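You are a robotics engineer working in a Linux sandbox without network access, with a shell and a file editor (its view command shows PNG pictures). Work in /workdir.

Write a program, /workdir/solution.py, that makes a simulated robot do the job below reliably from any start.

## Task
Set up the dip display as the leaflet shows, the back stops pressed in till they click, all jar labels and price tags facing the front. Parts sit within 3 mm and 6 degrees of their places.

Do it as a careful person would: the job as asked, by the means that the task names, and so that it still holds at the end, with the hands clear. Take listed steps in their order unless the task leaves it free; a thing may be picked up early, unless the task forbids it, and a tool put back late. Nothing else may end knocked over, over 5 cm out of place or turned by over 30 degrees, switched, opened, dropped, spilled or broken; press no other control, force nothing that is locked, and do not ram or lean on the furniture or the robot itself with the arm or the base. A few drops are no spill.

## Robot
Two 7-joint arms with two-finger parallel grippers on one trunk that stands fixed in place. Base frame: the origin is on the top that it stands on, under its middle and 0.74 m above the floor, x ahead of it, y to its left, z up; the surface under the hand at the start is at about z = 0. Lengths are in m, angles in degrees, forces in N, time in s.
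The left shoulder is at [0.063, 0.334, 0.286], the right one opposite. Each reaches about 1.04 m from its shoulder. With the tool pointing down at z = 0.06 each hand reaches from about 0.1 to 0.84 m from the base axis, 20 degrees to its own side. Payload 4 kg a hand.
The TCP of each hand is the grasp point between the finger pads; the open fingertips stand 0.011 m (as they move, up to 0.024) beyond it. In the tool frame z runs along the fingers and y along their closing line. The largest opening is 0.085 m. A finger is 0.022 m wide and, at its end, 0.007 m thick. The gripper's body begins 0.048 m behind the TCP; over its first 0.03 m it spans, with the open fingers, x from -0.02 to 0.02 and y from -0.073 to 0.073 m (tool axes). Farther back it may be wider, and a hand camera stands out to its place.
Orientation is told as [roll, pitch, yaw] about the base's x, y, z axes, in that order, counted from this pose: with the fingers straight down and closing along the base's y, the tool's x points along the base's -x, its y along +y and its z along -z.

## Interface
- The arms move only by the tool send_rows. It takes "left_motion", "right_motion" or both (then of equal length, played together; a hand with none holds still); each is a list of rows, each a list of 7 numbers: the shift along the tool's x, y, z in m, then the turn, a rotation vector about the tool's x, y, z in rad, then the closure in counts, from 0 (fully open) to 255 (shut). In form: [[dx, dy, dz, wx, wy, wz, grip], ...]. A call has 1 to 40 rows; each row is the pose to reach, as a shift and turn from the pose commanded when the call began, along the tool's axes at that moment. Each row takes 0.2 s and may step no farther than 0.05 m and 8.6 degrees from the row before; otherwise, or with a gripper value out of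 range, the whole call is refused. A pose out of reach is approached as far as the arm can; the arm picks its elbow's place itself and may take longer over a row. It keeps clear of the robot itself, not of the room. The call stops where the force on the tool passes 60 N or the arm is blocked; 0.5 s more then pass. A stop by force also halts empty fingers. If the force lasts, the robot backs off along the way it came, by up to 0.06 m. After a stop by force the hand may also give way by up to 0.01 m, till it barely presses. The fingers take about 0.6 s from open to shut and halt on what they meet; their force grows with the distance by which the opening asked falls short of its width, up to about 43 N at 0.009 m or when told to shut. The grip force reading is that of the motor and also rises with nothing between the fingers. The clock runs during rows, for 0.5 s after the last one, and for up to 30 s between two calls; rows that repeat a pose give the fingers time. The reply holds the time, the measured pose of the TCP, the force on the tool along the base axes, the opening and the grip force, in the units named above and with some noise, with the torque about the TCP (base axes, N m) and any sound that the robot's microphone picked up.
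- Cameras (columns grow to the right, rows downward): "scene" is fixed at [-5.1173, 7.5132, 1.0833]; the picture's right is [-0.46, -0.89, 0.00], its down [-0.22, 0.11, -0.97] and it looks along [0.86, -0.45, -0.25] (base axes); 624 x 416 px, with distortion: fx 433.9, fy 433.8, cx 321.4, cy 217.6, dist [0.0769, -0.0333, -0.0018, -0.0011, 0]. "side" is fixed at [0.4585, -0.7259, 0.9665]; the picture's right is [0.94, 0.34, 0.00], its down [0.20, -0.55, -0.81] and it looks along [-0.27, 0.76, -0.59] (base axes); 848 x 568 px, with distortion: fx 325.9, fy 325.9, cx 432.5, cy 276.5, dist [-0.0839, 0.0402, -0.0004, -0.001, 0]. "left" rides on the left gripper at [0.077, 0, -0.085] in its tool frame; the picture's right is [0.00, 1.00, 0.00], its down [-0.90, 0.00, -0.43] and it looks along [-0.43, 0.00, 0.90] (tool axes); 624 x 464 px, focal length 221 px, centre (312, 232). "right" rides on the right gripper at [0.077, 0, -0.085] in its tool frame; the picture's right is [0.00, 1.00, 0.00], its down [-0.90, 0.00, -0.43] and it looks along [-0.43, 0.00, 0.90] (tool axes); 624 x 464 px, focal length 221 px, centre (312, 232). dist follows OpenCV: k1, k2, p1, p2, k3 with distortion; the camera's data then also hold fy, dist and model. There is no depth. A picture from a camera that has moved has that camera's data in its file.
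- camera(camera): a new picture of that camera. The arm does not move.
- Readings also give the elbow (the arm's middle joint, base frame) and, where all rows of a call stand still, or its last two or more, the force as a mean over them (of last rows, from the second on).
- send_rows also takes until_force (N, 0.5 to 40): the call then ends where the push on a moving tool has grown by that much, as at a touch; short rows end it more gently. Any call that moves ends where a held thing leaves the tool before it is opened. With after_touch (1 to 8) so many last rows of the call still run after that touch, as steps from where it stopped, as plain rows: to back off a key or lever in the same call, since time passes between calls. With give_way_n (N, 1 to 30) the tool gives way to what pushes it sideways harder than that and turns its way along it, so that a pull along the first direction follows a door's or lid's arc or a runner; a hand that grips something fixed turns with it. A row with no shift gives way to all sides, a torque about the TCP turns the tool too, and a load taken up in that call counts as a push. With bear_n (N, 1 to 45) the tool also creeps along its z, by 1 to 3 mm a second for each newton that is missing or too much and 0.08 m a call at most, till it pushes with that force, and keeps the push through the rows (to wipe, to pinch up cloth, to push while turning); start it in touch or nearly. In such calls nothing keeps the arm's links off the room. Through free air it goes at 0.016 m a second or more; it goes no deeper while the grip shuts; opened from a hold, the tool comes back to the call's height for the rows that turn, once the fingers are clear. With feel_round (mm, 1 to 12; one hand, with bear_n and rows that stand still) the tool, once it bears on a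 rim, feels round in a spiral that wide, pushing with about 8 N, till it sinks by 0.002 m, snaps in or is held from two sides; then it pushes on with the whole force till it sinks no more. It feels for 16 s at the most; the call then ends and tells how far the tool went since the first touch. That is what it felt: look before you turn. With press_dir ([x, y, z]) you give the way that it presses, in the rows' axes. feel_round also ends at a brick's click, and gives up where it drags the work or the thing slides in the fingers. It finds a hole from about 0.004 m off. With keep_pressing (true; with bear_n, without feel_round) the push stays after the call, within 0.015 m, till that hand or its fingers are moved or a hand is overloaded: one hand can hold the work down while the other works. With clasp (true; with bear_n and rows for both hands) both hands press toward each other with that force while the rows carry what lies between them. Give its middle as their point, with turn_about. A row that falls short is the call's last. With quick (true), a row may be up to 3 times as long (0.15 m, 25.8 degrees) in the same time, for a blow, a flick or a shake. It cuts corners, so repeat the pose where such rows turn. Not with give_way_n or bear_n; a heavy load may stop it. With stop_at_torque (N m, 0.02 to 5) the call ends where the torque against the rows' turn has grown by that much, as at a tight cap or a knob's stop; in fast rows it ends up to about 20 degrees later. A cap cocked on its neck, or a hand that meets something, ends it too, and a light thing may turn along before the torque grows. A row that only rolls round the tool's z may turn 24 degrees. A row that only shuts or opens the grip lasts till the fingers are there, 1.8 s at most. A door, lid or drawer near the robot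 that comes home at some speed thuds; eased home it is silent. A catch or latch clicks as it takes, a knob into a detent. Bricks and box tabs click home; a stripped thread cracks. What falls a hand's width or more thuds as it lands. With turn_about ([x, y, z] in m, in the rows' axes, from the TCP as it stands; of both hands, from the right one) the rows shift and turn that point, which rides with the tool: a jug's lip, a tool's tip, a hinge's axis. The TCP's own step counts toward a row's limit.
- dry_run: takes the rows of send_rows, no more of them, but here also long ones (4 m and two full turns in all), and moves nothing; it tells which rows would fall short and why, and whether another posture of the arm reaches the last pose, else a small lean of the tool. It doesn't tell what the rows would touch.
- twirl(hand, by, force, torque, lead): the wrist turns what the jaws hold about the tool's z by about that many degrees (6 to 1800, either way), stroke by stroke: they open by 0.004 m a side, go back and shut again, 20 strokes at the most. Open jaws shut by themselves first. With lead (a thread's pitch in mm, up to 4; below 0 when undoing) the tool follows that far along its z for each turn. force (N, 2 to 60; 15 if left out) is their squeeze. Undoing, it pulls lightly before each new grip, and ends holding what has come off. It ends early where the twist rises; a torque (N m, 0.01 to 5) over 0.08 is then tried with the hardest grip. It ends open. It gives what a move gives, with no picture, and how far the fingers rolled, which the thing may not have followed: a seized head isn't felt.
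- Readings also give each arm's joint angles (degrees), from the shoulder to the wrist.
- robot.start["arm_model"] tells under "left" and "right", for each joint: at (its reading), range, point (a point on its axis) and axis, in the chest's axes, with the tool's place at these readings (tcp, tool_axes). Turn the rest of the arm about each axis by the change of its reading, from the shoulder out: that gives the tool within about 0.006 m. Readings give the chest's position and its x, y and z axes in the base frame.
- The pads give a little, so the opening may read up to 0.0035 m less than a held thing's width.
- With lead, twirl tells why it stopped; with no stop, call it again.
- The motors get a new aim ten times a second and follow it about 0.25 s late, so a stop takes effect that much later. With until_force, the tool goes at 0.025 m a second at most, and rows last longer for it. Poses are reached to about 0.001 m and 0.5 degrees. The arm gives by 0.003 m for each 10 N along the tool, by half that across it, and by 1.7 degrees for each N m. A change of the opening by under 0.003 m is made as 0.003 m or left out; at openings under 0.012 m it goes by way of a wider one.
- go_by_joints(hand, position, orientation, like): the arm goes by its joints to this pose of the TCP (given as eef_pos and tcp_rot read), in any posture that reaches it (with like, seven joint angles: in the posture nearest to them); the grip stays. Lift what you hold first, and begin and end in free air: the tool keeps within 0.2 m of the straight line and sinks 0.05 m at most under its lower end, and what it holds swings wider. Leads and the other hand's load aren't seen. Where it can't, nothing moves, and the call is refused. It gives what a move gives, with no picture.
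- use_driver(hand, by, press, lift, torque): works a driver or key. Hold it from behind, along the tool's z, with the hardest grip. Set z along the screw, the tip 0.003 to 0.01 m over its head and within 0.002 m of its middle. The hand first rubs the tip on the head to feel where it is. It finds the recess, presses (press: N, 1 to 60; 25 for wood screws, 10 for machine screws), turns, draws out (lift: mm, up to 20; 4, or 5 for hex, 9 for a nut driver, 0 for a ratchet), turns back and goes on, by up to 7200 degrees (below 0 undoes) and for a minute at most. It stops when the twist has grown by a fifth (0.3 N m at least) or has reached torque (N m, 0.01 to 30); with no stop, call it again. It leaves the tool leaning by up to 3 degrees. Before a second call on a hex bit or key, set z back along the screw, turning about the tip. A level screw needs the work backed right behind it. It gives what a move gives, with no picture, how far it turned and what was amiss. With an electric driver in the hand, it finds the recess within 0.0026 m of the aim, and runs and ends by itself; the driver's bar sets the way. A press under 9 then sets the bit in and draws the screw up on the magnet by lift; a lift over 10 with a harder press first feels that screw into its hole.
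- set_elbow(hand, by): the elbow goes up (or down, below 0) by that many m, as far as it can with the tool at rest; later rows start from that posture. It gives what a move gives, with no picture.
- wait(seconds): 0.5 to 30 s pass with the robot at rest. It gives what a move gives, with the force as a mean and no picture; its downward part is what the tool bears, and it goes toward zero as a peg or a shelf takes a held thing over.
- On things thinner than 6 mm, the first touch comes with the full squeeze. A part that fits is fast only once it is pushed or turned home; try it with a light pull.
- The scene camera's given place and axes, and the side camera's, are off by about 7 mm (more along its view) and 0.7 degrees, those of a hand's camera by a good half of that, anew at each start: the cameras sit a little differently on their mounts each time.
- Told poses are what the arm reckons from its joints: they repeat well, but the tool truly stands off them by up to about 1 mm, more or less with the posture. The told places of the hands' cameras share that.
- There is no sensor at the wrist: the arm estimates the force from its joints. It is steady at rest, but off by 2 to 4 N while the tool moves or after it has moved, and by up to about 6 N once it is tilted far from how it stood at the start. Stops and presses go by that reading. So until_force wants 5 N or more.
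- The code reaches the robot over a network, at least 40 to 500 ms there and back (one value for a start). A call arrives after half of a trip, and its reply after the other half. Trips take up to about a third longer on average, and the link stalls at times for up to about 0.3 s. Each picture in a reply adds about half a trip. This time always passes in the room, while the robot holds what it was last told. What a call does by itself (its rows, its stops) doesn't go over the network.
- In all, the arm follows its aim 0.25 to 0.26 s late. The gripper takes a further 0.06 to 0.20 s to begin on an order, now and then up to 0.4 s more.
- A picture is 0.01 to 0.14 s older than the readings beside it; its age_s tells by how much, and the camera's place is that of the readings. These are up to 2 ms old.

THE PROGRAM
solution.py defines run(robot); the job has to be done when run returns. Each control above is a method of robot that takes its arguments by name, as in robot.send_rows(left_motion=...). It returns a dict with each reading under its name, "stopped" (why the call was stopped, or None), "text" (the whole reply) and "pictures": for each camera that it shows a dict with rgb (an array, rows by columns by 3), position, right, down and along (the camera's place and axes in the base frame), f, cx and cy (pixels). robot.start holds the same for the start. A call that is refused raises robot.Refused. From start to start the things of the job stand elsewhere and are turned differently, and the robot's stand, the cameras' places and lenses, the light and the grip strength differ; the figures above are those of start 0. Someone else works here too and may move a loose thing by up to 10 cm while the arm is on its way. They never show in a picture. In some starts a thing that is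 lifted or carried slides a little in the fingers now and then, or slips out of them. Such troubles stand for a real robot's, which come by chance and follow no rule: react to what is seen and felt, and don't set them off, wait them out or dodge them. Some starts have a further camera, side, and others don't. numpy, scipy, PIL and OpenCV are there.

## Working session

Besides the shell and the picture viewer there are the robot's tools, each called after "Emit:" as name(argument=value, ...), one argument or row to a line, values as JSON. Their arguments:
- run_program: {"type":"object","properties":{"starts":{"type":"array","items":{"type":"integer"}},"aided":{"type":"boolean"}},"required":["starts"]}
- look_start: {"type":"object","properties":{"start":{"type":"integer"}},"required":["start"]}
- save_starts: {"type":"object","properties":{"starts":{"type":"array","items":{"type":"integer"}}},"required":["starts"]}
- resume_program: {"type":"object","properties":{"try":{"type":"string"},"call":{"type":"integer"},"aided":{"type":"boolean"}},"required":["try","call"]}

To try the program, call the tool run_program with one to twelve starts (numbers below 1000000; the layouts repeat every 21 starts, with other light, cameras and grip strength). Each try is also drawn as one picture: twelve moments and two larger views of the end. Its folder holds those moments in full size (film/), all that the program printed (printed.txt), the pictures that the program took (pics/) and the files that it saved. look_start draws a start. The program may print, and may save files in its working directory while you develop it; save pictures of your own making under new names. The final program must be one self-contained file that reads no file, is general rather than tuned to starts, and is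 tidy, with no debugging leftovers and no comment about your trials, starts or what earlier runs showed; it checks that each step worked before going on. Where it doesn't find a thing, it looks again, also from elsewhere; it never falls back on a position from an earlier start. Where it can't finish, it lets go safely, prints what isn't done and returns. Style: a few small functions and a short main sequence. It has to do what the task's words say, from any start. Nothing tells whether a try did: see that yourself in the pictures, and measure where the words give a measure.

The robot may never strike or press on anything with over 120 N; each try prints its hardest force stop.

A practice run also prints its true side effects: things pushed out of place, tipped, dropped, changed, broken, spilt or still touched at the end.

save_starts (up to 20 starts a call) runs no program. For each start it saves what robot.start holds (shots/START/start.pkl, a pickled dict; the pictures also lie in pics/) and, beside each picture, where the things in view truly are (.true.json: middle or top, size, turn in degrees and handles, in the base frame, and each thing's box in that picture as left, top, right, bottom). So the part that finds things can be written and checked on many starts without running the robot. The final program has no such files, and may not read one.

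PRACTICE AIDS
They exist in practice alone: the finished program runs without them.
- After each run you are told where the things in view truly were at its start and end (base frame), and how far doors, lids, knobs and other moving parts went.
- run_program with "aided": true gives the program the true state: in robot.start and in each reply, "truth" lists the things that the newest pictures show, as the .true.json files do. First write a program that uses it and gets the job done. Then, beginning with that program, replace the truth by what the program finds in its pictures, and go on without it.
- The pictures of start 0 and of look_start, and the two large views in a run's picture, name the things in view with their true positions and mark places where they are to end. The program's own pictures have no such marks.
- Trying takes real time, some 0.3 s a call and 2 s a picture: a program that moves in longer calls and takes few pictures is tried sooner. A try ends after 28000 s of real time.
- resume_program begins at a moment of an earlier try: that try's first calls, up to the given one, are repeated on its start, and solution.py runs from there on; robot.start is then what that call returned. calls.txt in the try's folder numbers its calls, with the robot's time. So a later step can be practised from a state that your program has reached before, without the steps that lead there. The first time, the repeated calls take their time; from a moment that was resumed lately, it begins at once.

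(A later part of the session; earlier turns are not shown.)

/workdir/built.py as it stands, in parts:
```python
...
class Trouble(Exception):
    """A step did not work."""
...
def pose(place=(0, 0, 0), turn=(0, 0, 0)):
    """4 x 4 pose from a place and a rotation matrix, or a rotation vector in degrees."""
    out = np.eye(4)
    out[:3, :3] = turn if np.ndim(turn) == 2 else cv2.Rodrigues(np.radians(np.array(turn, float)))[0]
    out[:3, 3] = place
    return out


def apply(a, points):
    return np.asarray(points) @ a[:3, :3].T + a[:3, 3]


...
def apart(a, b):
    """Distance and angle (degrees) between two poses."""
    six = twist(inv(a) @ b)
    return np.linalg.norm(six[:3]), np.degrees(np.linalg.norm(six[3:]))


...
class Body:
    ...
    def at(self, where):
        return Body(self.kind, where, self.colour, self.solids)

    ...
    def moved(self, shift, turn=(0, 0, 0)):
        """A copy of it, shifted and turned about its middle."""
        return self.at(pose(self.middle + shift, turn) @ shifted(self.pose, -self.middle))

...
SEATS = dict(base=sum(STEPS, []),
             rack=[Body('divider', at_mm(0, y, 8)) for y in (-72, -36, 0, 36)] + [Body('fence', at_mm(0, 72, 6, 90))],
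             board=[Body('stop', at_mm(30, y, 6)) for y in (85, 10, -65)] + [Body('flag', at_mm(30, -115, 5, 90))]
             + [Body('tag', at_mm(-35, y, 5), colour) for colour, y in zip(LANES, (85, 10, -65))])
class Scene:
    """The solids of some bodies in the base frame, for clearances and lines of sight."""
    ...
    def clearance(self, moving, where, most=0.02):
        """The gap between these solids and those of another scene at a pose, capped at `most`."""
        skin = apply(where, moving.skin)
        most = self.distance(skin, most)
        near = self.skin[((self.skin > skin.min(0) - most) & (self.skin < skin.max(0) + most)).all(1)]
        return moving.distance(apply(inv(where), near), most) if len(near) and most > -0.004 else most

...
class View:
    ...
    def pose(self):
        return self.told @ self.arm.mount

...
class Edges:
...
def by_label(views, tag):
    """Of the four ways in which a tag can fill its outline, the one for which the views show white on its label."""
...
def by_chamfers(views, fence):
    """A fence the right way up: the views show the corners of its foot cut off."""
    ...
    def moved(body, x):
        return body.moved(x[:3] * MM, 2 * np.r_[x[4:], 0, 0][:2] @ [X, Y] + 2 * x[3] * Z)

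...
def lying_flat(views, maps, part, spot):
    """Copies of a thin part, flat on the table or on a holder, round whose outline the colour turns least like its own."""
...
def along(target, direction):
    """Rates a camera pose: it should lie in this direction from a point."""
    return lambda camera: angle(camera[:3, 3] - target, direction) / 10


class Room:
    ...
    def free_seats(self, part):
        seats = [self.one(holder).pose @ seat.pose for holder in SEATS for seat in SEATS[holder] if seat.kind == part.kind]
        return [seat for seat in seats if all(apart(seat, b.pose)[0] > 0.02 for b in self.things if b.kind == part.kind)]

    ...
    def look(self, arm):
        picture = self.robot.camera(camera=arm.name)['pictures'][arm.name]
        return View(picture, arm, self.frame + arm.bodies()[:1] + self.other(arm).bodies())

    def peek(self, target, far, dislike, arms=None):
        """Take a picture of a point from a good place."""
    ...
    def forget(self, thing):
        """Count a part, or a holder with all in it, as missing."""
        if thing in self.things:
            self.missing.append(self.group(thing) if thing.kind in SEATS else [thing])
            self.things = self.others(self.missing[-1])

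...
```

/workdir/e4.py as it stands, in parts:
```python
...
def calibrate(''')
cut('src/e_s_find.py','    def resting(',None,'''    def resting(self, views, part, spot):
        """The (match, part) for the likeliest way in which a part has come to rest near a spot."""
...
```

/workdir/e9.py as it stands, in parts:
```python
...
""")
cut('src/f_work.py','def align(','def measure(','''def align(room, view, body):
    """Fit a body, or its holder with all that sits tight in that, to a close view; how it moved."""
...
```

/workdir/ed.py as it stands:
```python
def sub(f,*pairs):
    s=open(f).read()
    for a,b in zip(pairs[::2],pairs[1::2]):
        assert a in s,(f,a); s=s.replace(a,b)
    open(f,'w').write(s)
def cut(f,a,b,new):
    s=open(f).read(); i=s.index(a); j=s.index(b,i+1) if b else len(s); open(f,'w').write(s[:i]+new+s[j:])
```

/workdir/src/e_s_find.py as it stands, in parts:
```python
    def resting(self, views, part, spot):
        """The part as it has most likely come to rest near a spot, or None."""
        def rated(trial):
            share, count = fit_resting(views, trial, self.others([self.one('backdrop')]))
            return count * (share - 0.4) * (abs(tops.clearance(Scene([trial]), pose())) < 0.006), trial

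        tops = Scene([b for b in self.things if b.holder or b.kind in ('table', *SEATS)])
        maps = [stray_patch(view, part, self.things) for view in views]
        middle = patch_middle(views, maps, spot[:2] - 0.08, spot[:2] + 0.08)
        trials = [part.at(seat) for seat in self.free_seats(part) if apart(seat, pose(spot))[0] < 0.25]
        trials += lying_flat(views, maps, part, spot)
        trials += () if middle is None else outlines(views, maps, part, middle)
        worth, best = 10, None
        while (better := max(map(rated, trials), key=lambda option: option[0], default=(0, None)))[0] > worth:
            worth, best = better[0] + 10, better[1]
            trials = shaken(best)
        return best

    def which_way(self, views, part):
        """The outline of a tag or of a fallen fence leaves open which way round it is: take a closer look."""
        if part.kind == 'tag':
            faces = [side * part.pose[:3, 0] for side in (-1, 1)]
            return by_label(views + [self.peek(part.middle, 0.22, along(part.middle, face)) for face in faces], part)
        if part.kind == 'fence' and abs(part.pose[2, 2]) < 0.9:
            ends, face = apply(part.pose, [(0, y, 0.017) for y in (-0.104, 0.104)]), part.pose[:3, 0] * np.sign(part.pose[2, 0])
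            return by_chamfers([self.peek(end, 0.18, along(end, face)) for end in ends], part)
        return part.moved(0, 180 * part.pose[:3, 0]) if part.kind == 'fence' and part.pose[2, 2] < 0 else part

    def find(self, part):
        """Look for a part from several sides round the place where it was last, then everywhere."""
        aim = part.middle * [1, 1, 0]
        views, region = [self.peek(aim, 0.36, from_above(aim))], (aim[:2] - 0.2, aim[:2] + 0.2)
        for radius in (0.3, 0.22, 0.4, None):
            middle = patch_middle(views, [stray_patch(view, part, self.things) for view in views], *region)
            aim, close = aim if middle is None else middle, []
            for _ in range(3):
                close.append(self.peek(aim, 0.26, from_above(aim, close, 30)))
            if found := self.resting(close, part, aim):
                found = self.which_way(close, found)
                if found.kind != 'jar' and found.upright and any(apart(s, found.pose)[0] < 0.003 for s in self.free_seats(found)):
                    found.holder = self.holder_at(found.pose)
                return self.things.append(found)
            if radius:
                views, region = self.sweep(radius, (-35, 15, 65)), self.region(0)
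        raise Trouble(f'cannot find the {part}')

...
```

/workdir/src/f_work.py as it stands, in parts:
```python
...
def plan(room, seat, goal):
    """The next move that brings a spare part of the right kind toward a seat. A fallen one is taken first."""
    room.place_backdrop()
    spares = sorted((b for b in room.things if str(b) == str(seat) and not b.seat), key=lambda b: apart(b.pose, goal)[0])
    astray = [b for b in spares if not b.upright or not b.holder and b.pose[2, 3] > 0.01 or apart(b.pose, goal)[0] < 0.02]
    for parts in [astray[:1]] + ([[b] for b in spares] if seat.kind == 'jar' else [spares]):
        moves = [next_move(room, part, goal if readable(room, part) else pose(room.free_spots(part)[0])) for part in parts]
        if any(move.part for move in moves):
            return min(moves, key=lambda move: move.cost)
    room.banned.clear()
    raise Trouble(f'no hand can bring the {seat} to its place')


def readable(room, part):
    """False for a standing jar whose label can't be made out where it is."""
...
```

```bash
cd /workdir && cat mk.py mkres.py tail_log.py lg.sh ed.py t84.py; ls; ls runs 2>/dev/null | tail -20
```

```text
# usage: mk.py tail.py  -> solution.py = sources + tail
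import sys,glob
src=''.join(open(f).read() for f in sorted(glob.glob('/workdir/src/[a-y]_*.py')))
open('/workdir/solution.py','w').write(src+''.join('\n\n'+open(f).read() for f in sys.argv[1:]))
# usage: mkres.py run n [tails...]: solution.py that goes on from look n of a run
import sys,pickle,base64,os,glob
from dev import looks, ld
run,n=sys.argv[1],int(sys.argv[2]); L=looks(run); d=L[n]
cal={x['arm']:(x['mount'],x['gain']) for k,x in L.items() if k<=n}
st=ld('shots/%d/start.pkl'%(int(d['run'].split('start')[1])%21%20))
import collections,numpy as np
have=collections.Counter((k,c) for k,c,*_ in d['things']); lost=[]
for m in [m for m in L if m<n][::-1]:
    miss=collections.Counter((k,c) for k,c,*_ in L[m]['things'])-have
    if miss:
        v=d['told']; spot=eval(os.environ.get('AT','0,0')); P=np.eye(4); P[:2,3]=spot
        lost=[(k,c,P) for k,c in miss]; break
blob=base64.b64encode(pickle.dumps(dict(lost=lost,things=d['things'],cal=cal,model=st['arm_model'],chest=st['chest position']))).decode()
open('tail_res.py','w').write(f'''import pickle,base64
_ST=pickle.loads(base64.b64decode({blob!r}))
def _restore(room):
    W=[Body(k,p,c) for k,c,p,_,_ in _ST['things']]; W[0].pose=W[1].pose
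    for b,(_,_,_,h,s) in zip(W,_ST['things']): b.holder=None if h is None else W[h]; b.seat=None if s is None else SEATS['base'][s]
    room.things=W
    for k,c,p in _ST['lost']: room.missing.append([Body(k,p,c)])
    for a in room.arms: a.mount,a.gain=_ST['cal'][a.name]; a.closure=int(np.clip(round(255*(1-a.gap/WIDEST)),0,255))
Room.survey=_restore
_complete=complete
def complete(room,steps):
    if empty(room,sum(STEPS[:len(steps)+1],[])) or len(steps)==7: _complete(room,steps)
_init=Room.__init__
def _init2(s,robot):
    robot.start.setdefault('arm_model',_ST['model']); robot.start.setdefault('chest position',_ST['chest']); _init(s,robot)
Room.__init__=_init2
''')
os.system('python mk.py tail_res.py '+' '.join(sys.argv[3:])+' tail_log.py')
k=list(L).index(n); calls=[l for l in open(d['run']+'/calls.txt') if 'camera' in l]; print(d['run'],calls[k][:80])
import sys, time, pickle, traceback, re
_run=run
class _Spy:
    def __init__(s,r): s.r=r; s.start=r.start; s.Refused=r.Refused; s.n=0; s.t=0; s.truth=[]; s.note=''
    def __getattr__(s,name):
        f=getattr(s.r,name)
        def call(**k):
            try: r=f(**k)
            except s.r.Refused as e: print('      !! refused',name,e); raise
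            s.n+=1; s.t=r.get('t',s.t); s.last=r
            if 'truth' in r: s.truth=r['truth']
            _T.write(f'--- {s.n} {name} {[(a,len(b) if isinstance(b,list) else b) for a,b in k.items()]}\n{r["text"]}\n')
            h='left' if 'left_motion' in k or k.get('hand')=='left' else 'right'
            snd=[l for l in r['text'].split('\n') if re.search('sound|heard|click|thud',l,re.I)]
            if name=='dry_run':
                if 'fall short' in r['text']: print(f'      #{s.n} dry',r['text'][:130].replace('\n',' | '))
            elif name!='camera' and (r.get('stopped') or snd or 'until_force' in k or 'feel_round' in k or name!='send_rows' or abs(r[h+'_ft_force'][2])>9):
                print(f'      #{s.n} t={s.t:.0f}',name,h,k.get('until_force',k.get('by','feel' if 'feel_round' in k else '')),np.round(np.array(r[h+'_eef_pos'])*1000,1),'F',r[h+'_ft_force'],'gap',r[h+'_finger_gap'],re.sub('the force on the tool changed.*','touch',r.get('stopped') or '').replace('; the commanded pose is now the measured one','')[:150],snd or '')
            return r
        return call
def _fmt(v):
    if isinstance(v,Move): return ' '.join(map(_fmt,v))
    if isinstance(v,Arm): return v.name
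    if isinstance(v,Grasp): return 'grasp(w%d %s lean%.0f)'%(v.width*1000,np.round(v.pose[:3,3]*1000),angle(v.pose[:3,2],-Z))
    if isinstance(v,Body): return '%s@%s/%.0f%s'%(v,np.round(v.pose[:3,3]*1000,1),yaw_of(v.pose),'' if v.pose[2,2]>0.999 else ' up%s'%v.pose[2,:3].round(2))
    if isinstance(v,np.ndarray) and v.shape==(3,): return str(np.round(v*1000,1))
    if isinstance(v,np.ndarray) and v.shape==(4,4): return '%s/%.1f'%(np.round(v[:3,3]*1000,1),yaw_of(v))
    if isinstance(v,(list,tuple)): return '['+' '.join(map(_fmt,v[:1] if v and isinstance(v[0],(Body,View)) else v[:5]))+']'
    if isinstance(v,(float,np.floating)): return '%.3g'%v
    if isinstance(v,(Room,View)) or callable(v): return ''
    return str(v)
_depth=[0]
def _trace(owner,name,enter=True):
    f=owner[name] if isinstance(owner,dict) else getattr(owner,name)
    def g(*a,**k):
        pre=' '*_depth[0]; c=time.process_time(); txt=' '.join(filter(None,map(_fmt,a)))
        if enter: print(f'{pre}> {name} #{_S.n} t={_S.t:.0f}',txt)
        _depth[0]+=1
        try: r=f(*a,**k)
        except Trouble as e: print(f'{pre}!! {name}: {type(e).__name__} {e}'); raise
        finally: _depth[0]-=1
        if r is not None or not enter: print(f'{pre}= {name}',txt if not enter else '','->',_fmt(r),'(%.1fs)'%(time.process_time()-c))
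        return r
    if isinstance(owner,dict): owner[name]=g
    else: setattr(owner,name,g)
_NAMES=dict(divider='divider',stop='stop',fence='fence',jar='jar',tag='price tag',flag='flag')
def _versus(b):
    c=(lambda S:apply(b.pose,(S.low.min(0)+S.high.max(0))/2))(Scene([b.at(pose())]))
    T=[t for t in _S.truth if _NAMES.get(b.kind,'?') in t['name'] and (b.colour or '') in t['name']]
    if not T: return None
    t=min(T,key=lambda t:np.linalg.norm(t['centre']-c)); off=90; m=180 if b.kind in TWO_FACED else 360
    return np.round((t['centre']-c)*1000,1),round((t['yaw']+off-yaw_of(b.pose)+m/2)%m-m/2,1),t['tilt']
_face=face
def face(room,jar,most):
    before=jar.pose; r=_face(room,jar,most)
    if most==2: print('   label turn %.1f'%apart(before,jar.pose)[1],_versus(jar))
    return r
_look=Room.look
def _look2(room,arm):
    v=_look(room,arm); v.n=_S.n; who=sys._getframe(1).f_code.co_name
    pickle.dump(dict(jpg=cv2.imencode('.jpg',np.ascontiguousarray(_S.last['pictures'][arm.name]['rgb'][...,::-1]),[cv2.IMWRITE_JPEG_QUALITY,96,cv2.IMWRITE_JPEG_SAMPLING_FACTOR,cv2.IMWRITE_JPEG_SAMPLING_FACTOR_444])[1],n=_S.n,who=who,arm=arm.name,pose=arm.pose,gap=arm.gap,mount=arm.mount,gain=arm.gain,told=v.told,f=v.f,centre=v.centre,truth=_S.truth,
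        held=room.things.index(arm.held) if arm.held else None,blockers=[(b.kind,b.pose) for b in v.blockers],other_gap=room.other(arm).gap,
        things=[(b.kind,b.colour,b.pose,room.things.index(b.holder) if b.holder else None,SEATS['base'].index(b.seat) if b.seat else None) for b in room.things]),_L); _L.flush()
    out=[]
    if _S.truth:
        for b in room.things:
            d=_versus(b) if b.kind in _NAMES else None
            if d and (b is arm.held or b is _S.part or 3<np.linalg.norm(d[0])<50 and b.kind=='jar'): out.append(f'{b}{"*" if b is arm.held else ""} true-est {d[0]} yaw {d[1]} tilt {d[2]}')
    print(' '*_depth[0]+f'look #{_S.n} {arm.name} ({who})','; '.join(out))
    return v
Room.look=_look2
def run(robot):
    global _S,_T,_L
    out=sys.stdout; sys.stdout=open('log.txt','w',buffering=1); _T=open('texts.txt','w',buffering=1); _L=open('looks.pkl','wb'); _S=_Spy(robot); _S.part=None
    np.set_printoptions(suppress=True,linewidth=200)
    G=globals()
    def remember(name,i):
        f=G[name]
        def g(*a,**k): _S.part=a[i]; return f(*a,**k)
        G[name]=g
    remember('pick',2); remember('face',1)
    for n in _ENTER:
        if n in G: _trace(G,n)
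        elif hasattr(Room,n): _trace(Room,n)
        elif hasattr(Arm,n): _trace(Arm,n)
    for n in _EXIT:
        if n in G: _trace(G,n,False)
        elif hasattr(Room,n): _trace(Room,n,False)
    try: _run(_S)
    except KeyboardInterrupt: pass
    except Exception: traceback.print_exc(file=sys.stdout); print('CRASH',file=out)
    print('END t=%.0f cpu=%.0f calls=%d'%(_S.t,time.process_time(),_S.n))
    sys.stdout.flush(); print(''.join(l for l in open('log.txt') if l.startswith(("Stopped","END","Mishap")) and "purpose" not in l).replace('Mishap: ','')[:700],file=out); sys.stdout=out
_ENTER='fill pick put swing survey press find set_aside check'.split()
_EXIT='discover resting calibrate next_move align face measure insert by_label'.split()
#!/bin/bash
# lg.sh run from-regex [lines]: compact log
awk "/$2/{f=1} f" runs/$1*/log.txt | grep -v "^ *= align\|= inspect\|set_elbow" | sed 's/  */ /g; s/send_rows //; s/stopped in row [0-9]* ([a-z]* hand): //' | cut -c1-${4:-190} | head -${3:-40}
def sub(f,*pairs):
    s=open(f).read()
    for a,b in zip(pairs[::2],pairs[1::2]):
        assert a in s,(f,a); s=s.replace(a,b)
    open(f,'w').write(s)
def cut(f,a,b,new):
    s=open(f).read(); i=s.index(a); j=s.index(b,i+1) if b else len(s); open(f,'w').write(s[:i]+new+s[j:])
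from dev import *
from t79 import load
ims=[]
for c in (('runs/036_start213',[353,357,360],'fence',np.array([.2736,.556,.03])),('runs/036_start216',[733,736,739],'green tag',np.array([.1745,.132,.03]))):
    V,room,part,spot,t=load(c); print(t)
    tops = Scene([b for b in room.things if b.holder or b.kind in ('table', *SEATS)]); O=room.others([room.one('backdrop')])
    for seat in room.free_seats(part):
        if apart(seat,pose(spot))[0]<0.1:
            b=part.at(seat); print([match([v],[b],O) for v in V]); 
            for v in V:
                im=show(v,[b],O,3,3); u=(v.pixels(b.middle)*3).astype(int); h=330 if part.kind=='fence' else 110; im=np.pad(im,((h,h),(h,h),(0,0))); ims.append(cv2.resize(im[u[1]:u[1]+2*h,u[0]:u[0]+2*h],(560,560)))
            print(fit_resting(V,b,O),err(seat,b.pose),tops.clearance(Scene([b]),pose()))
mont(ims,'m1.png',3,1)
__pycache__
all_runs.txt
built.py
c_see_hue.py
cases.py
corner.pkl
dev.py
e1.py
e2.py
e3.py
e4.py
e5.py
e6.py
e7.py
e8.py
e9.py
ed.py
edge.py
fitbase.py
fmt.sh
kin.py
labels.npy
labels.pkl
lg.sh
lib0.py
m1.png
m2.png
m_new.png
m_old.png
meas1.py
meas2.py
mk.py
mkres.py
mount0R.pkl
o1.txt
o2.txt
pics
runs
shots
solution.py
src
src_bak1
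src_bak2
src_bak3
src_bak4
src_bak5
src_bak6
src_bak7
start0
t1.py
t10.py
t11.py
t12.py
t13.py
t14.py
t15.py
t16.py
t17.py
t18.py
t19.py
t2.py
t20.py
t21.py
t22.py
t23.py
t24.py
t25.py
t26.py
t27.py
t28.py
t29.py
t3.py
t30.py
t31.py
t32.py
t33.py
t34.py
t35.py
t36.py
t37.py
t38.py
t39.py
t4.py
t40.py
t41.py
t42.py
t43.py
t44.py
t45.py
t46.py
t47.py
t48.py
t49.py
t5.py
t50.py
t51.py
t52.py
t53.py
t54.py
t55.py
t56.py
t58.py
t59.py
t6.py
t60.py
t61.py
t62.py
t63.py
t64.py
t65.py
t66.py
t67.py
t68.py
t69.py
t7.py
t70.py
t71.py
t72.py
t73.py
t74.py
t75.py
t76.py
t77.py
t78.py
t79.py
t8.py
t80.pkl
t80.py
t81.py
t82.py
t83.py
t84.py
t9.py
tail_collect.py
tail_drop.py
tail_feel.py
tail_flag.py
tail_guard.py
tail_inject.py
tail_log.py
tail_res.py
tail_short.py
tail_survey.py
tools.py
tx.sh
worlds.pkl
034_start199
034_start201
034_start202
034_start203
034_start204
034_start205
034_start207
035_start203
036_start210
036_start212
036_start213
036_start214
036_start215
036_start216
036_start218
036_start219
036_start221
036_start224
036_start227
036_start229
```

```bash
cd /workdir && cp -r src src_bak8 && python - <<'E'
from ed import *
sub('src/e_s_find.py',
"""            return count * (share - 0.4) * (abs(tops.clearance(Scene([trial]), pose())) < 0.006), trial

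        tops = Scene([b for b in self.things if b.holder or b.kind in ('table', *SEATS)])
""","""            in_slot = any(apart(seat, trial.pose)[0] < 0.012 for seat in seats)
            return count * (share - 0.4) * (in_slot or abs(tops.clearance(Scene([trial]), pose())) < 0.006), trial

        tops = Scene([b for b in self.things if b.holder or b.kind in ('table', *SEATS)])
        seats = [seat for seat in self.free_seats(part) if apart(seat, pose(spot))[0] < 0.25]
""",
"""        trials = [part.at(seat) for seat in self.free_seats(part) if apart(seat, pose(spot))[0] < 0.25]
        trials += lying_flat(views, maps, part, spot)
""","""        trials = [*map(part.at, seats), *lying_flat(views, maps, part, spot)]
""")
cut('src/e_s_find.py','    def which_way','    def find','''    def which_way(self, views, part):
        """The outline of a tag or of a fallen fence leaves open which way round it is: take a closer look."""
        def closer(targets, far, directions):
            for target, direction in itertools.product(targets, directions):
                with contextlib.suppress(Trouble):
                    yield self.peek(target, far, along(target, direction))

        face = part.pose[:3, 0] * (1 if part.pose[2, 0] > 0 else -1)
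        if part.kind == 'tag':
            return by_label([*views, *closer([part.middle], 0.22, (face, -face))], part)
        if part.kind == 'fence' and abs(part.pose[2, 2]) < 0.9:
            ends = apply(part.pose, [(0, y, 0.017) for y in (-0.104, 0.104)])
            return by_chamfers([*closer(ends, 0.18, [face])] or views, part)
        return part.moved(0, 180 * face) if part.kind == 'fence' and part.pose[2, 2] < 0 else part

''')
E
python mk.py; cat t79.py; cat dev.py | head -60; grep -n "look #" runs/036_start216/log.txt | sed -n '60,100p'
```

```text
# replay of all 'resting' calls
from dev import *
import built,re,time,multiprocessing as mp
NAMES=dict(tag='price tag')
def cases(pat):
    for r in sorted(sum((glob.glob('runs/'+p+'*') for p in pat.split(',')),[])):
        ns=[]; k=0
        for l in open(r+'/log.txt'):
            if '> find' in l: k=0
            if m:=re.search(r'look #(\d+)',l): ns.append(int(m[1]))
            if m:=re.search(r'= resting \[\] ([a-z ]+)@.*?\[([-\d. ]+)\] ->',l):
                k+=1
                if k==1 or not 'None' in l: yield r,ns[-3:],m[1],np.array(m[2].split(),float)*MM
def room_of(W):
    room=Room.__new__(Room); room.things=W; room.arms=arms_of(0); room.banned=set(); room.missing=[]
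    room.frame=[Body('trunk',pose())]+[Body('column',pose(a.shoulder)) for a in room.arms]; return room
def load(c):
    r,ns,name,spot=c; L=looks(r); V=[restore(L[n]) for n in ns]; W=V[-1][1]; part=Body(name.split()[-1],pose(),*name.split()[:-1])
    T=[t for n in ns for t in L[n]['truth'] if NAMES.get(part.kind,part.kind) in t['name'] and 'holder' not in t['name'] and (part.colour or '') in t['name'] and all(np.linalg.norm(b.middle-t['centre'])>0.008 for b in W)]
    return [v[0] for v in V],room_of(W),part,spot,(min(T,key=lambda t:np.linalg.norm(spot-t['centre'])) if T else None)
def one(c):
    V,room,part,spot,t=load(c)
    if not t or np.linalg.norm(spot-t['centre'])>0.2: return ''
    t0=time.time(); b=room.resting(V,part,spot); s=f'{c[0][5:].replace("_start","/")}#{c[1][0]} {c[2]} {time.time()-t0:.0f}s '
    if not b: return s+'NONE <<<<\n'
    if b.kind=='fence': b=by_chamfers(V,b)
    e=(b.middle-t['centre'])*1000; tilt=angle(b.pose[:3,2],Z); sh,n=match(V,[b],room.things); d=abs(tilt-t['tilt']); d=min(d,abs(180-tilt-t['tilt'])) if b.kind=='tag' else d
    return s+f'{e.round()} tilt {tilt:.0f}/{t["tilt"]} {sh:.2f}/{n} <<<<\n' if np.linalg.norm(e)>3 or d>6 else f'{part.kind[:2]}{sh*100:.0f}/{time.time()-t0:.0f}s '
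if __name__=='__main__':
    with mp.Pool(2) as p:
        for s in p.imap(one,[c for c in cases(sys.argv[1]) if len(sys.argv)<3 or sys.argv[2] in c[2]]): print(s,end='',flush=True)
import glob, pickle, types, json, sys
from tools import mont, truth, ld
SRC=''.join(open(f).read() for f in sorted(glob.glob('/workdir/src/[a-y]_*.py')))
import os
if open('/workdir/built.py').read()!=SRC:
    open(f'/workdir/b{os.getpid()}.tmp','w').write(SRC); os.replace(f'/workdir/b{os.getpid()}.tmp','/workdir/built.py')
from built import *
TOOL_DOWN=np.diag([-1.,1,-1])
class FakeHand:
    def __init__(s,mount=None): s.mount=np.eye(4) if mount is None else mount
    def set(s,P,gap): s.pose=P; s.gap=gap; return s
    def body(s): return Body('hand',s.pose,solids=gripper(round(s.gap/MM)))
def oldview(f,hand):
    d=ld(f); return View(d['pic'],hand.set(pose(d['p'],d['R']),d['gap']))
def true_world(s):
    T=truth(s); g=lambda n:[t for t in T if n in t['name']]
    W=[Body('table',pose([*BASES[s%21],0]))]
    def P(t): return pose([*t['centre'][:2],t['foot_top_z'][0]],Z*(t['yaw']+90))
    f=g('front fence')[0]; rack=pose([*f['centre'][:2],0],Z*f['yaw'])@pose([0,-0.072,0]); W.append(Body('rack',rack))
    W+=[Body('divider',rack@pose([0,y*MM,0.008])) for y in (-72,-36,0,36)]+[Body('fence',rack@pose([0,0.072,0.006],Z*90))]
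    f=g('flag')[0]; board=pose([*f['centre'][:2],0],Z*f['yaw'])@pose([-0.030,0.115,0]); W.append(Body('board',board))
    W+=[Body('stop',board@pose([0.03,y*MM,0.006])) for y in (85,10,-65)]
    W+=[Body('tag',board@pose([-0.035,y*MM,0.005]),c) for y,c in zip((85,10,-65),('red','yellow','green'))]
    W+=[Body('flag',board@pose([0.03,-0.115,0.005],Z*90))]
    W+=[Body('jar',P(t),t['name'].split()[0]) for t in g('jar')]
    W.append(Body('base',pose([*BASES[s%21],0])))
    return W
BASES={0:(.29,.1),7:(.29,-.1),12:(.29,-.2),15:(.29,-.2)}
BASES.update({s:(.29,.2) for s in (2,3,4,6,8,9,11,17,19)}); BASES.update({s:(.24,.25) for s in (5,13,16)}); BASES.update({s:(.24,-.25) for s in (1,10,14,18)})
def overlay(v,bodies,scale=2,gamma=0.6):
    sc=Scene(bodies+[v.hand_body]); im=np.clip((v.rgb[...,::-1].clip(0,255)/255)**gamma*270,0,255).astype('u1'); im=cv2.resize(im,None,fx=scale,fy=scale,interpolation=cv2.INTER_CUBIC)
    eye=v.pose[:3,3]
    for i,(s,b) in enumerate(zip(sc.solids,sc.owners)):
        if b.kind=='table': continue
        P=apply(b.pose,s.points); front=(sc.planes[i][:,:3]@eye+sc.planes[i][:,3]>0)[s.faces]
        n=sc.planes[i][:,:3][s.faces]; sharp=(n[:,0]*n[:,1]).sum(1)<0.9
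        P=P[front.any(1)&(sharp|~front.all(1))]
        if not len(P): continue
        d,_,_=sc.cast(eye,unit(P-eye),np.full(len(P),i)); P=P[d>np.linalg.norm(P-eye,axis=1)-0.001]
        for u in v.pixels(P):
            if v.inside(u,0): cv2.circle(im,tuple((((u+0.5)*scale-0.5)*16).round().astype(int)),14,(255,0,255) if b.kind!='hand' else (0,255,0),-1,cv2.LINE_AA,4)
    return im
LANES=dict(red=68,yellow=0,green=-68)
def goals(W):
    g=lambda k,c=None:[b for b in W if b.kind==k and (c is None or b.colour==c)]
    B=g('base')[0].pose; at=lambda x,y,z:B@pose(np.array([x,y,z])*MM)
    out=[(b,at(0,y,8)) for b,y in zip(g('divider'),(-102,-34,34,102))]
    out+=[(b,at(47,y,10)) for b,y in zip(g('stop'),(68,0,-68))]+[(g('fence')[0],at(-87,0,6))]
    for k,x in enumerate((1.5,-55.5)): out+=[(g('jar',c)[k],at(x,y,20)) for c,y in LANES.items()]
    out+=[(g('tag',c)[0],at(-114,y,4)) for c,y in LANES.items()]+[(g('flag')[0],at(80,0,5))]
    return out
def arms_of(s):
    R=types.SimpleNamespace(start=ld(f'/workdir/shots/{s}/start.pkl')); return [Arm(R,n) for n in ('left','right')]
def fixed(W,arms):
    B=[b for b in W if b.kind=='base'][0]
    return [Body('backdrop',B.pose),Body('trunk',pose())]+[Body('column',pose(a.shoulder)) for a in arms]
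class FakeRoom:
    def __init__(s,k):
        s.things=true_world(k); s.arms=arms_of(k); f=fixed(s.things,s.arms); s.things.append(f[0]); s.frame=f[1:]; s.banned=set()
        s.homes={'stop':[b.pose for b in s.things if b.kind=='stop']}; s.G=[(b.kind,b.colour,g) for b,g in goals(s.things)]
334:  look #538 right (peek) red jar true-est [ 0.8 -0.3 -0.1] yaw 0.1 tilt 0
338:  look #542 right (peek) yellow jar true-est [ 0.2 -1.3  0. ] yaw 15.6 tilt 0
342:  look #546 right (pick) yellow jar true-est [ 0.2 -1.3  0. ] yaw -1.4 tilt 0
347:  look #558 right (put) yellow jar* true-est [ 0.9 -0.5  1.2] yaw -1.5 tilt 0
350: look #565 right (fill) yellow jar true-est [ 0.7  0.7 -0.5] yaw -1.9 tilt 0
353:  look #569 right (peek) yellow jar true-est [ 0.7  0.9 -0.5] yaw -1.9 tilt 0
360:  look #573 right (pick) green jar true-est [-0.   0.2  0. ] yaw -0.2 tilt 0
365:  look #585 right (put) green jar* true-est [0.3 0.  1.6] yaw -0.8 tilt 1
369: look #595 right (fill) green jar true-est [ 0.8  0.7 -0.3] yaw -0.9 tilt 0
372:  look #599 right (peek) green jar true-est [ 0.8  0.7 -0.4] yaw -1.0 tilt 0
373:  look #603 right (peek) green jar true-est [ 0.8  0.7 -0.4] yaw 0.0 tilt 0
377: look #606 right (peek) green jar true-est [ 0.8  0.7 -0.4] yaw -1.0 tilt 0
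394:  look #612 right (pick) red tag true-est [-0.5 -0.3 -0.8] yaw 0.4 tilt 0
400:  look #624 right (put) red tag* true-est [-0.2 -0.4 -0.3] yaw 0.0 tilt 1
406:  look #637 right (press) red tag true-est [-0.4 -0.2 -0.4] yaw -0.0 tilt 0
413:  look #649 right (pick) yellow tag true-est [-0.5 -0.5 -0.6] yaw -0.4 tilt 0
419:  look #661 right (put) yellow tag* true-est [0.3 0.2 0.1] yaw -0.0 tilt 5
425:  look #675 right (press) yellow tag true-est [-0.1 -0.3 -0.6] yaw 0.1 tilt 0
432:  look #687 right (pick) green tag true-est [0.7 0.2 0. ] yaw -0.5 tilt 0
438:  look #699 right (put) green tag* true-est [ 0.1 -2.9 -1.4] yaw -0.2 tilt 4
445:  look #715 right (press) green tag true-est [ 0.1 -1.4  4.6] yaw 0.2 tilt 11
455: look #730 right (peek) 
456: look #733 right (peek) 
457: look #736 right (peek) 
458: look #739 right (peek) 
460: look #746 left (sweep) 
461: look #749 left (sweep) 
462: look #752 left (sweep) 
463: look #759 right (sweep) 
464: look #762 right (sweep) 
465: look #765 right (sweep) 
466: look #769 right (peek) 
467: look #772 right (peek) 
469: look #778 right (peek) 
472: look #782 right (peek) 
473: look #786 right (peek) 
```

```bash
cd /workdir && export OMP_NUM_THREADS=1 && timeout 500 python t79.py 036 ; echo; AT=0.176,0.132 python mkres.py 036_start216 730
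```

```text
di90/20s ja96/8s fe96/13s fe99/6s fe99/13s fe100/11s fe99/7s fe100/11s fe100/13s ta93/17s ta86/16s fe93/14s fe96/14s fe93/14s ja93/8s ja97/8s ja99/7s ta86/16s di98/16s ja95/7s ta94/12s ta98/10s ta96/13s ta95/13s ja99/8s ja92/8s ja94/8s 
/workdir/runs/036_start216 730 1185.8 s camera
```

Emit:
resume_program(
  try="036_start216",
  call=730,
  aided=true,
)

```text
start 216: the program ran to its end; ended at 1499 s after 151 calls; force stops 0; side effects: none; picture: runs/037_start216/film.png
truly, at the start (base frame, m): lane divider middle [0.341, 0.531, 0.034], turned -101.0 degrees; lane divider middle [0.334, 0.495, 0.034], turned -101.0 degrees; lane divider middle [0.327, 0.46, 0.034], turned -101.0 degrees; lane divider middle [0.321, 0.425, 0.034], turned -101.0 degrees; front fence middle [0.348, 0.566, 0.023], turned -11.0 degrees; red price tag middle [0.176, 0.014, 0.026], turned -108.0 degrees; red bean curd jar middle [0.335, -0.095, 0.037], turned -130.0 degrees; red bean curd jar middle [0.47, -0.203, 0.037], turned -23.0 degrees; yellow price tag middle [0.152, -0.057, 0.026], turned -108.0 degrees; yellow sesame dip jar middle [0.335, -0.203, 0.037], turned -73.0 degrees; yellow sesame dip jar middle [0.43, 0.012, 0.037], turned -105.0 degrees; green price tag middle [0.129, -0.128, 0.026], turned -108.0 degrees; green chive dip jar middle [0.334, -0.006, 0.037], turned -35.0 degrees; green chive dip jar middle [0.508, -0.076, 0.037], turned -115.0 degrees; offer flag middle [0.174, -0.197, 0.083], turned -18.0 degrees; back stop middle [0.238, -0.006, 0.037], turned -108.0 degrees
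truly, at the end (base frame, m): lane divider middle [0.29, 0.166, 0.034], turned -90.0 degrees; lane divider middle [0.29, 0.302, 0.034], turned -90.0 degrees; lane divider middle [0.29, 0.234, 0.034], turned -90.0 degrees; lane divider middle [0.29, 0.098, 0.034], turned -90.0 degrees; front fence middle [0.203, 0.2, 0.023], turned -90.0 degrees; red price tag middle [0.176, 0.268, 0.026], turned -90.0 degrees; red bean curd jar middle [0.293, 0.268, 0.057], turned -92.0 degrees; red bean curd jar middle [0.236, 0.268, 0.057], turned -90.0 degrees; yellow price tag middle [0.176, 0.2, 0.026], turned -90.0 degrees; yellow sesame dip jar middle [0.236, 0.201, 0.057], turned -92.0 degrees; yellow sesame dip jar middle [0.293, 0.2, 0.057], turned -90.0 degrees; green price tag middle [0.176, 0.132, 0.026], turned -90.0 degrees; green chive dip jar middle [0.291, 0.131, 0.057], turned -91.0 degrees; green chive dip jar middle [0.236, 0.133, 0.057], turned -91.0 degrees; offer flag middle [0.37, 0.2, 0.084], turned -90.0 degrees; back stop middle [0.337, 0.268, 0.039], turned -90.0 degrees
END t=1498 cpu=73 calls=151
```

```bash
cd /workdir && export OMP_NUM_THREADS=1 && ./lg.sh 037_start216 'find' 70 170; grep -n "look #3[45]\|Mishap" runs/036_start213/log.txt | head -20
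```

```text
> find #0 t=0 green tag@[176. 132. 0.]/0
 look #3 right (peek) 
 look #6 right (peek) 
 look #9 right (peek) 
 look #12 right (peek) 
 = resting [] green tag@[176. 132. 0.]/0 [174.3 132. 32.6] -> green tag@[175.7 126.8 11.2]/0 up[-0. -0.19 0.98] (15.2s)
 look #15 right (peek) 
 look #18 right (peek) 
 = by_label [] green tag@[175.7 126.8 11.2]/0 up[-0. -0.19 0.98] -> green tag@[175.7 126.8 11.2]/0 up[-0. -0.19 0.98] (0.0s)
> check #18 t=1227 
 look #21 right (peek) 
 = measure divider@[290.2 98.2 8.5]/-0 -> divider@[290.1 97.9 8.7]/-0 (0.1s)
 = measure divider@[290.4 234.2 8.5]/-0 -> divider@[290. 234.7 9.7]/0 (0.1s)
 = measure divider@[290.5 302.2 8.5]/-0 -> divider@[290.5 302.3 8.5]/-0 (0.1s)
 = measure divider@[290.3 166.2 8.5]/-0 -> divider@[289.9 160.6 10.1]/-0 up[-0.01 -0.11 0.99] (0.1s)
 = measure fence@[203.3 200.3 6.6]/-0 -> fence@[202.8 200.9 8.3]/-0 (0.1s)
 = measure red tag@[176.4 268.4 5.7]/-0 -> red tag@[176.2 268.7 6.4]/0 (0.1s)
 = measure yellow tag@[176.3 200.4 5.7]/-0 -> yellow tag@[175.3 200.7 7.8]/-0 up[-0.04 0.01 1. ] (0.1s)
 = measure red jar@[291.9 268.2 20.5]/-0 -> red jar@[293.2 268.6 20.5]/-0 (0.1s)
 = measure yellow jar@[234.8 200.3 20.6]/-0 -> yellow jar@[236.2 200.6 20.6]/-0 (0.1s)
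 = measure green jar@[291.7 132.2 20.5]/-0 -> green jar@[291.3 131.6 20.5]/-0 (0.1s)
 = measure red jar@[234.9 268.3 20.6]/-0 -> red jar@[235.7 268.4 20.6]/-0 (0.1s)
 = measure yellow jar@[291.8 200.2 20.5]/-0 -> yellow jar@[292.8 200.4 20.5]/-0 (0.1s)
 = measure green jar@[234.7 132.3 20.6]/-0 -> green jar@[236. 133. 20.6]/-0 (0.1s)
> fill #21 t=1231 green tag@[-114. -68. 5.]/0
 = next_move green tag@[175.7 126.8 11.2]/0 up[-0. -0.19 0.98] [176.2 132.4 5.7]/-0.1 -> -16.2 green tag@[175.7 126.8 11.2]/0 up[-0. -0.19 0.98] right grasp(w9 [ 0. -30. 
 > pick #21 t=1231 right green tag@[175.7 126.8 11.2]/0 up[-0. -0.19 0.98] grasp(w9 [ 0. -30. 53.] lean24)
 #26 t=1266 right 12 [175.7 98.2 112.8] F [-1.0, 2.0, 2.0] gap 0.0191 
 look #27 right (pick) green tag true-est [ 0.3 0.2 -0.8] yaw -0.0 tilt 12
 #29 t=1270 right 10 [175.4 107.8 69.3] F [-1.2, 2.0, 0.5] gap 0.0191 
 > put #34 t=1277 right [360. -65. 0.]/-120.0
 #38 t=1289 right 12 [329.8 -46.9 79.7] F [1.5, 0.4, 1.4] gap 0.009 
 #43 t=1296 right 10 [334.3 -49.4 53.7] F [0.0, -0.7, 2.7] gap 0.009 touch 
> find #45 t=1299 green tag@[360. -65. 0.]/-120
 look #51 right (peek) 
 look #54 right (peek) 
 look #57 right (peek) 
 look #60 right (peek) 
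 = resting [] green tag@[360. -65. 0.]/-120 [358. -66.9 32.7] -> green tag@[359.7 -64.2 0.5]/-120 (11.0s)
 look #63 right (peek) 
 look #66 right (peek) 
 = by_label [] green tag@[359.7 -64.2 0.5]/-120 -> green tag@[359.7 -64.2 0.5]/-120 (0.0s)
> fill #66 t=1339 green tag@[-114. -68. 5.]/0
 = next_move green tag@[359.7 -64.2 0.5]/-120 [176.2 132.4 5.7]/-0.1 -> 3.02 green tag@[359.7 -64.2 0.5]/-120 right grasp(w56 [-0. 0. 52.] lean1) [176.2 132.4 5.7]/-0.1 N
 > pick #66 t=1339 right green tag@[359.7 -64.2 0.5]/-120 grasp(w56 [-0. 0. 52.] lean1)
 #70 t=1350 right 12 [359.6 -63.2 98.1] F [-0.8, 1.6, 2.0] gap 0.0612 
 look #71 right (pick) green tag true-est [ 0.3 0.1 -0.5] yaw 0.2 tilt 0
 #73 t=1354 right 10 [359.3 -63.7 51.8] F [-0.7, 1.3, 1.8] gap 0.0612 
 > put #78 t=1360 right [176.2 132.4 5.7]/-0.1
 #82 t=1372 right 12 [175.3 131.8 92.2] F [-0.9, 0.4, 0.9] gap 0.0562 
 look #83 right (put) green tag* true-est [-0.5 0.3 1.1] yaw -0.4 tilt 0
 #88 t=1380 right 12 [175.8 132.1 63.8] F [-0.4, 1.2, 0.4] gap 0.0562 
 = insert right [175.8 132.2 64.3]/179.9 0.0065 -> None (0.0s)
 > press #90 t=1383 green tag@[175.8 132.1 5.5]/-0
 #97 t=1396 right 12 [175.6 132. 101.4] F [-1.6, 1.1, 1.4] gap 0.0 
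 look #98 right (press) green tag true-est [ 0.2 -0.1 -0.5] yaw 0.1 tilt 0
 #102 t=1403 right 10 [175.1 131.7 70.8] F [-0.3, 1.1, 1.2] gap 0.0 touch 
> check #104 t=1405 
 look #109 right (peek) green tag true-est [ 0.2 -0. -0.2] yaw 0.1 tilt 0
 = measure divider@[290.2 98. 8.3]/-0 -> divider@[289.8 97.7 8.9]/-0 (0.1s)
 = measure divider@[290.4 234. 8.2]/-0 -> divider@[289.4 239.7 10.2]/0 up[-0.02 0.12 0.99] (0.1s)
 = measure divider@[290.4 302. 8.2]/-0 -> divider@[290.2 302.3 8.7]/0 (0.1s)
 = measure divider@[290.3 166. 8.3]/-0 -> divider@[289.6 159.9 9.5]/-0 up[-0.02 -0.12 0.99] (0.1s)
 = measure fence@[203.3 200.1 6.3]/-0 -> fence@[202.7 200.2 6.2]/-0 (0.1s)
 = measure red tag@[176.4 268.1 5.2]/-0 -> red tag@[176. 267.9 5.3]/-0 (0.1s)
 = measure yellow tag@[176.3 200.1 5.3]/-0 -> yellow tag@[175.8 200.2 7.5]/-0 (0.1s)
 = measure red jar@[291.9 268. 20.2]/-0 -> red jar@[293.2 268.2 20.2]/-0 (0.1s)
 = measure yellow jar@[234.8 200.1 20.3]/-0 -> yellow jar@[236.3 200.5 20.3]/-0 (0.1s)
 = measure green jar@[291.7 132. 20.3]/-0 -> green jar@[291.4 131.2 20.3]/-0 (0.1s)
 = measure red jar@[234.9 268.1 20.2]/-0 -> red jar@[235.7 267.9 20.2]/-0 (0.1s)
10: look #34 right (peek) 
196:Mishap: the fence has slipped out of the fingers
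198: look #350 left (peek) 
199: look #353 left (peek) 
201: look #357 left (peek) 
239:Mishap: cannot find the fence
256:Mishap: the fence is not where it was
285:Mishap: found no place to look from
316:Mishap: found no place to look from
335:Mishap: found no place to look from
356:Mishap: found no place to look from
377:Mishap: no hand can bring the fence to its place
381:Mishap: no hand can bring the fence to its place
385:Mishap: no hand can bring the fence to its place
```

```bash
cd /workdir && python - <<'E'
from ed import *
sub('src/f_work.py',
"""    room.banned.clear()
    raise Trouble(f'no hand can bring the {seat} to its place')
""","""    room.banned.clear()
    for part in [b for b in astray + spares if not b.holder][:1]:
        room.forget(part)
    raise Trouble(f'no hand can bring the {seat} to its place')
""")
E
python mk.py tail_log.py; rm -rf runs/*/pics; df -h . | tail -1; python - <<'E'
print([(s,s%21) for s in range(231,252)])
E
```

```text
/dev/vda        252G  2.5G   79G   4% /
[(231, 0), (232, 1), (233, 2), (234, 3), (235, 4), (236, 5), (237, 6), (238, 7), (239, 8), (240, 9), (241, 10), (242, 11), (243, 12), (244, 13), (245, 14), (246, 15), (247, 16), (248, 17), (249, 18), (250, 19), (251, 20)]
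```

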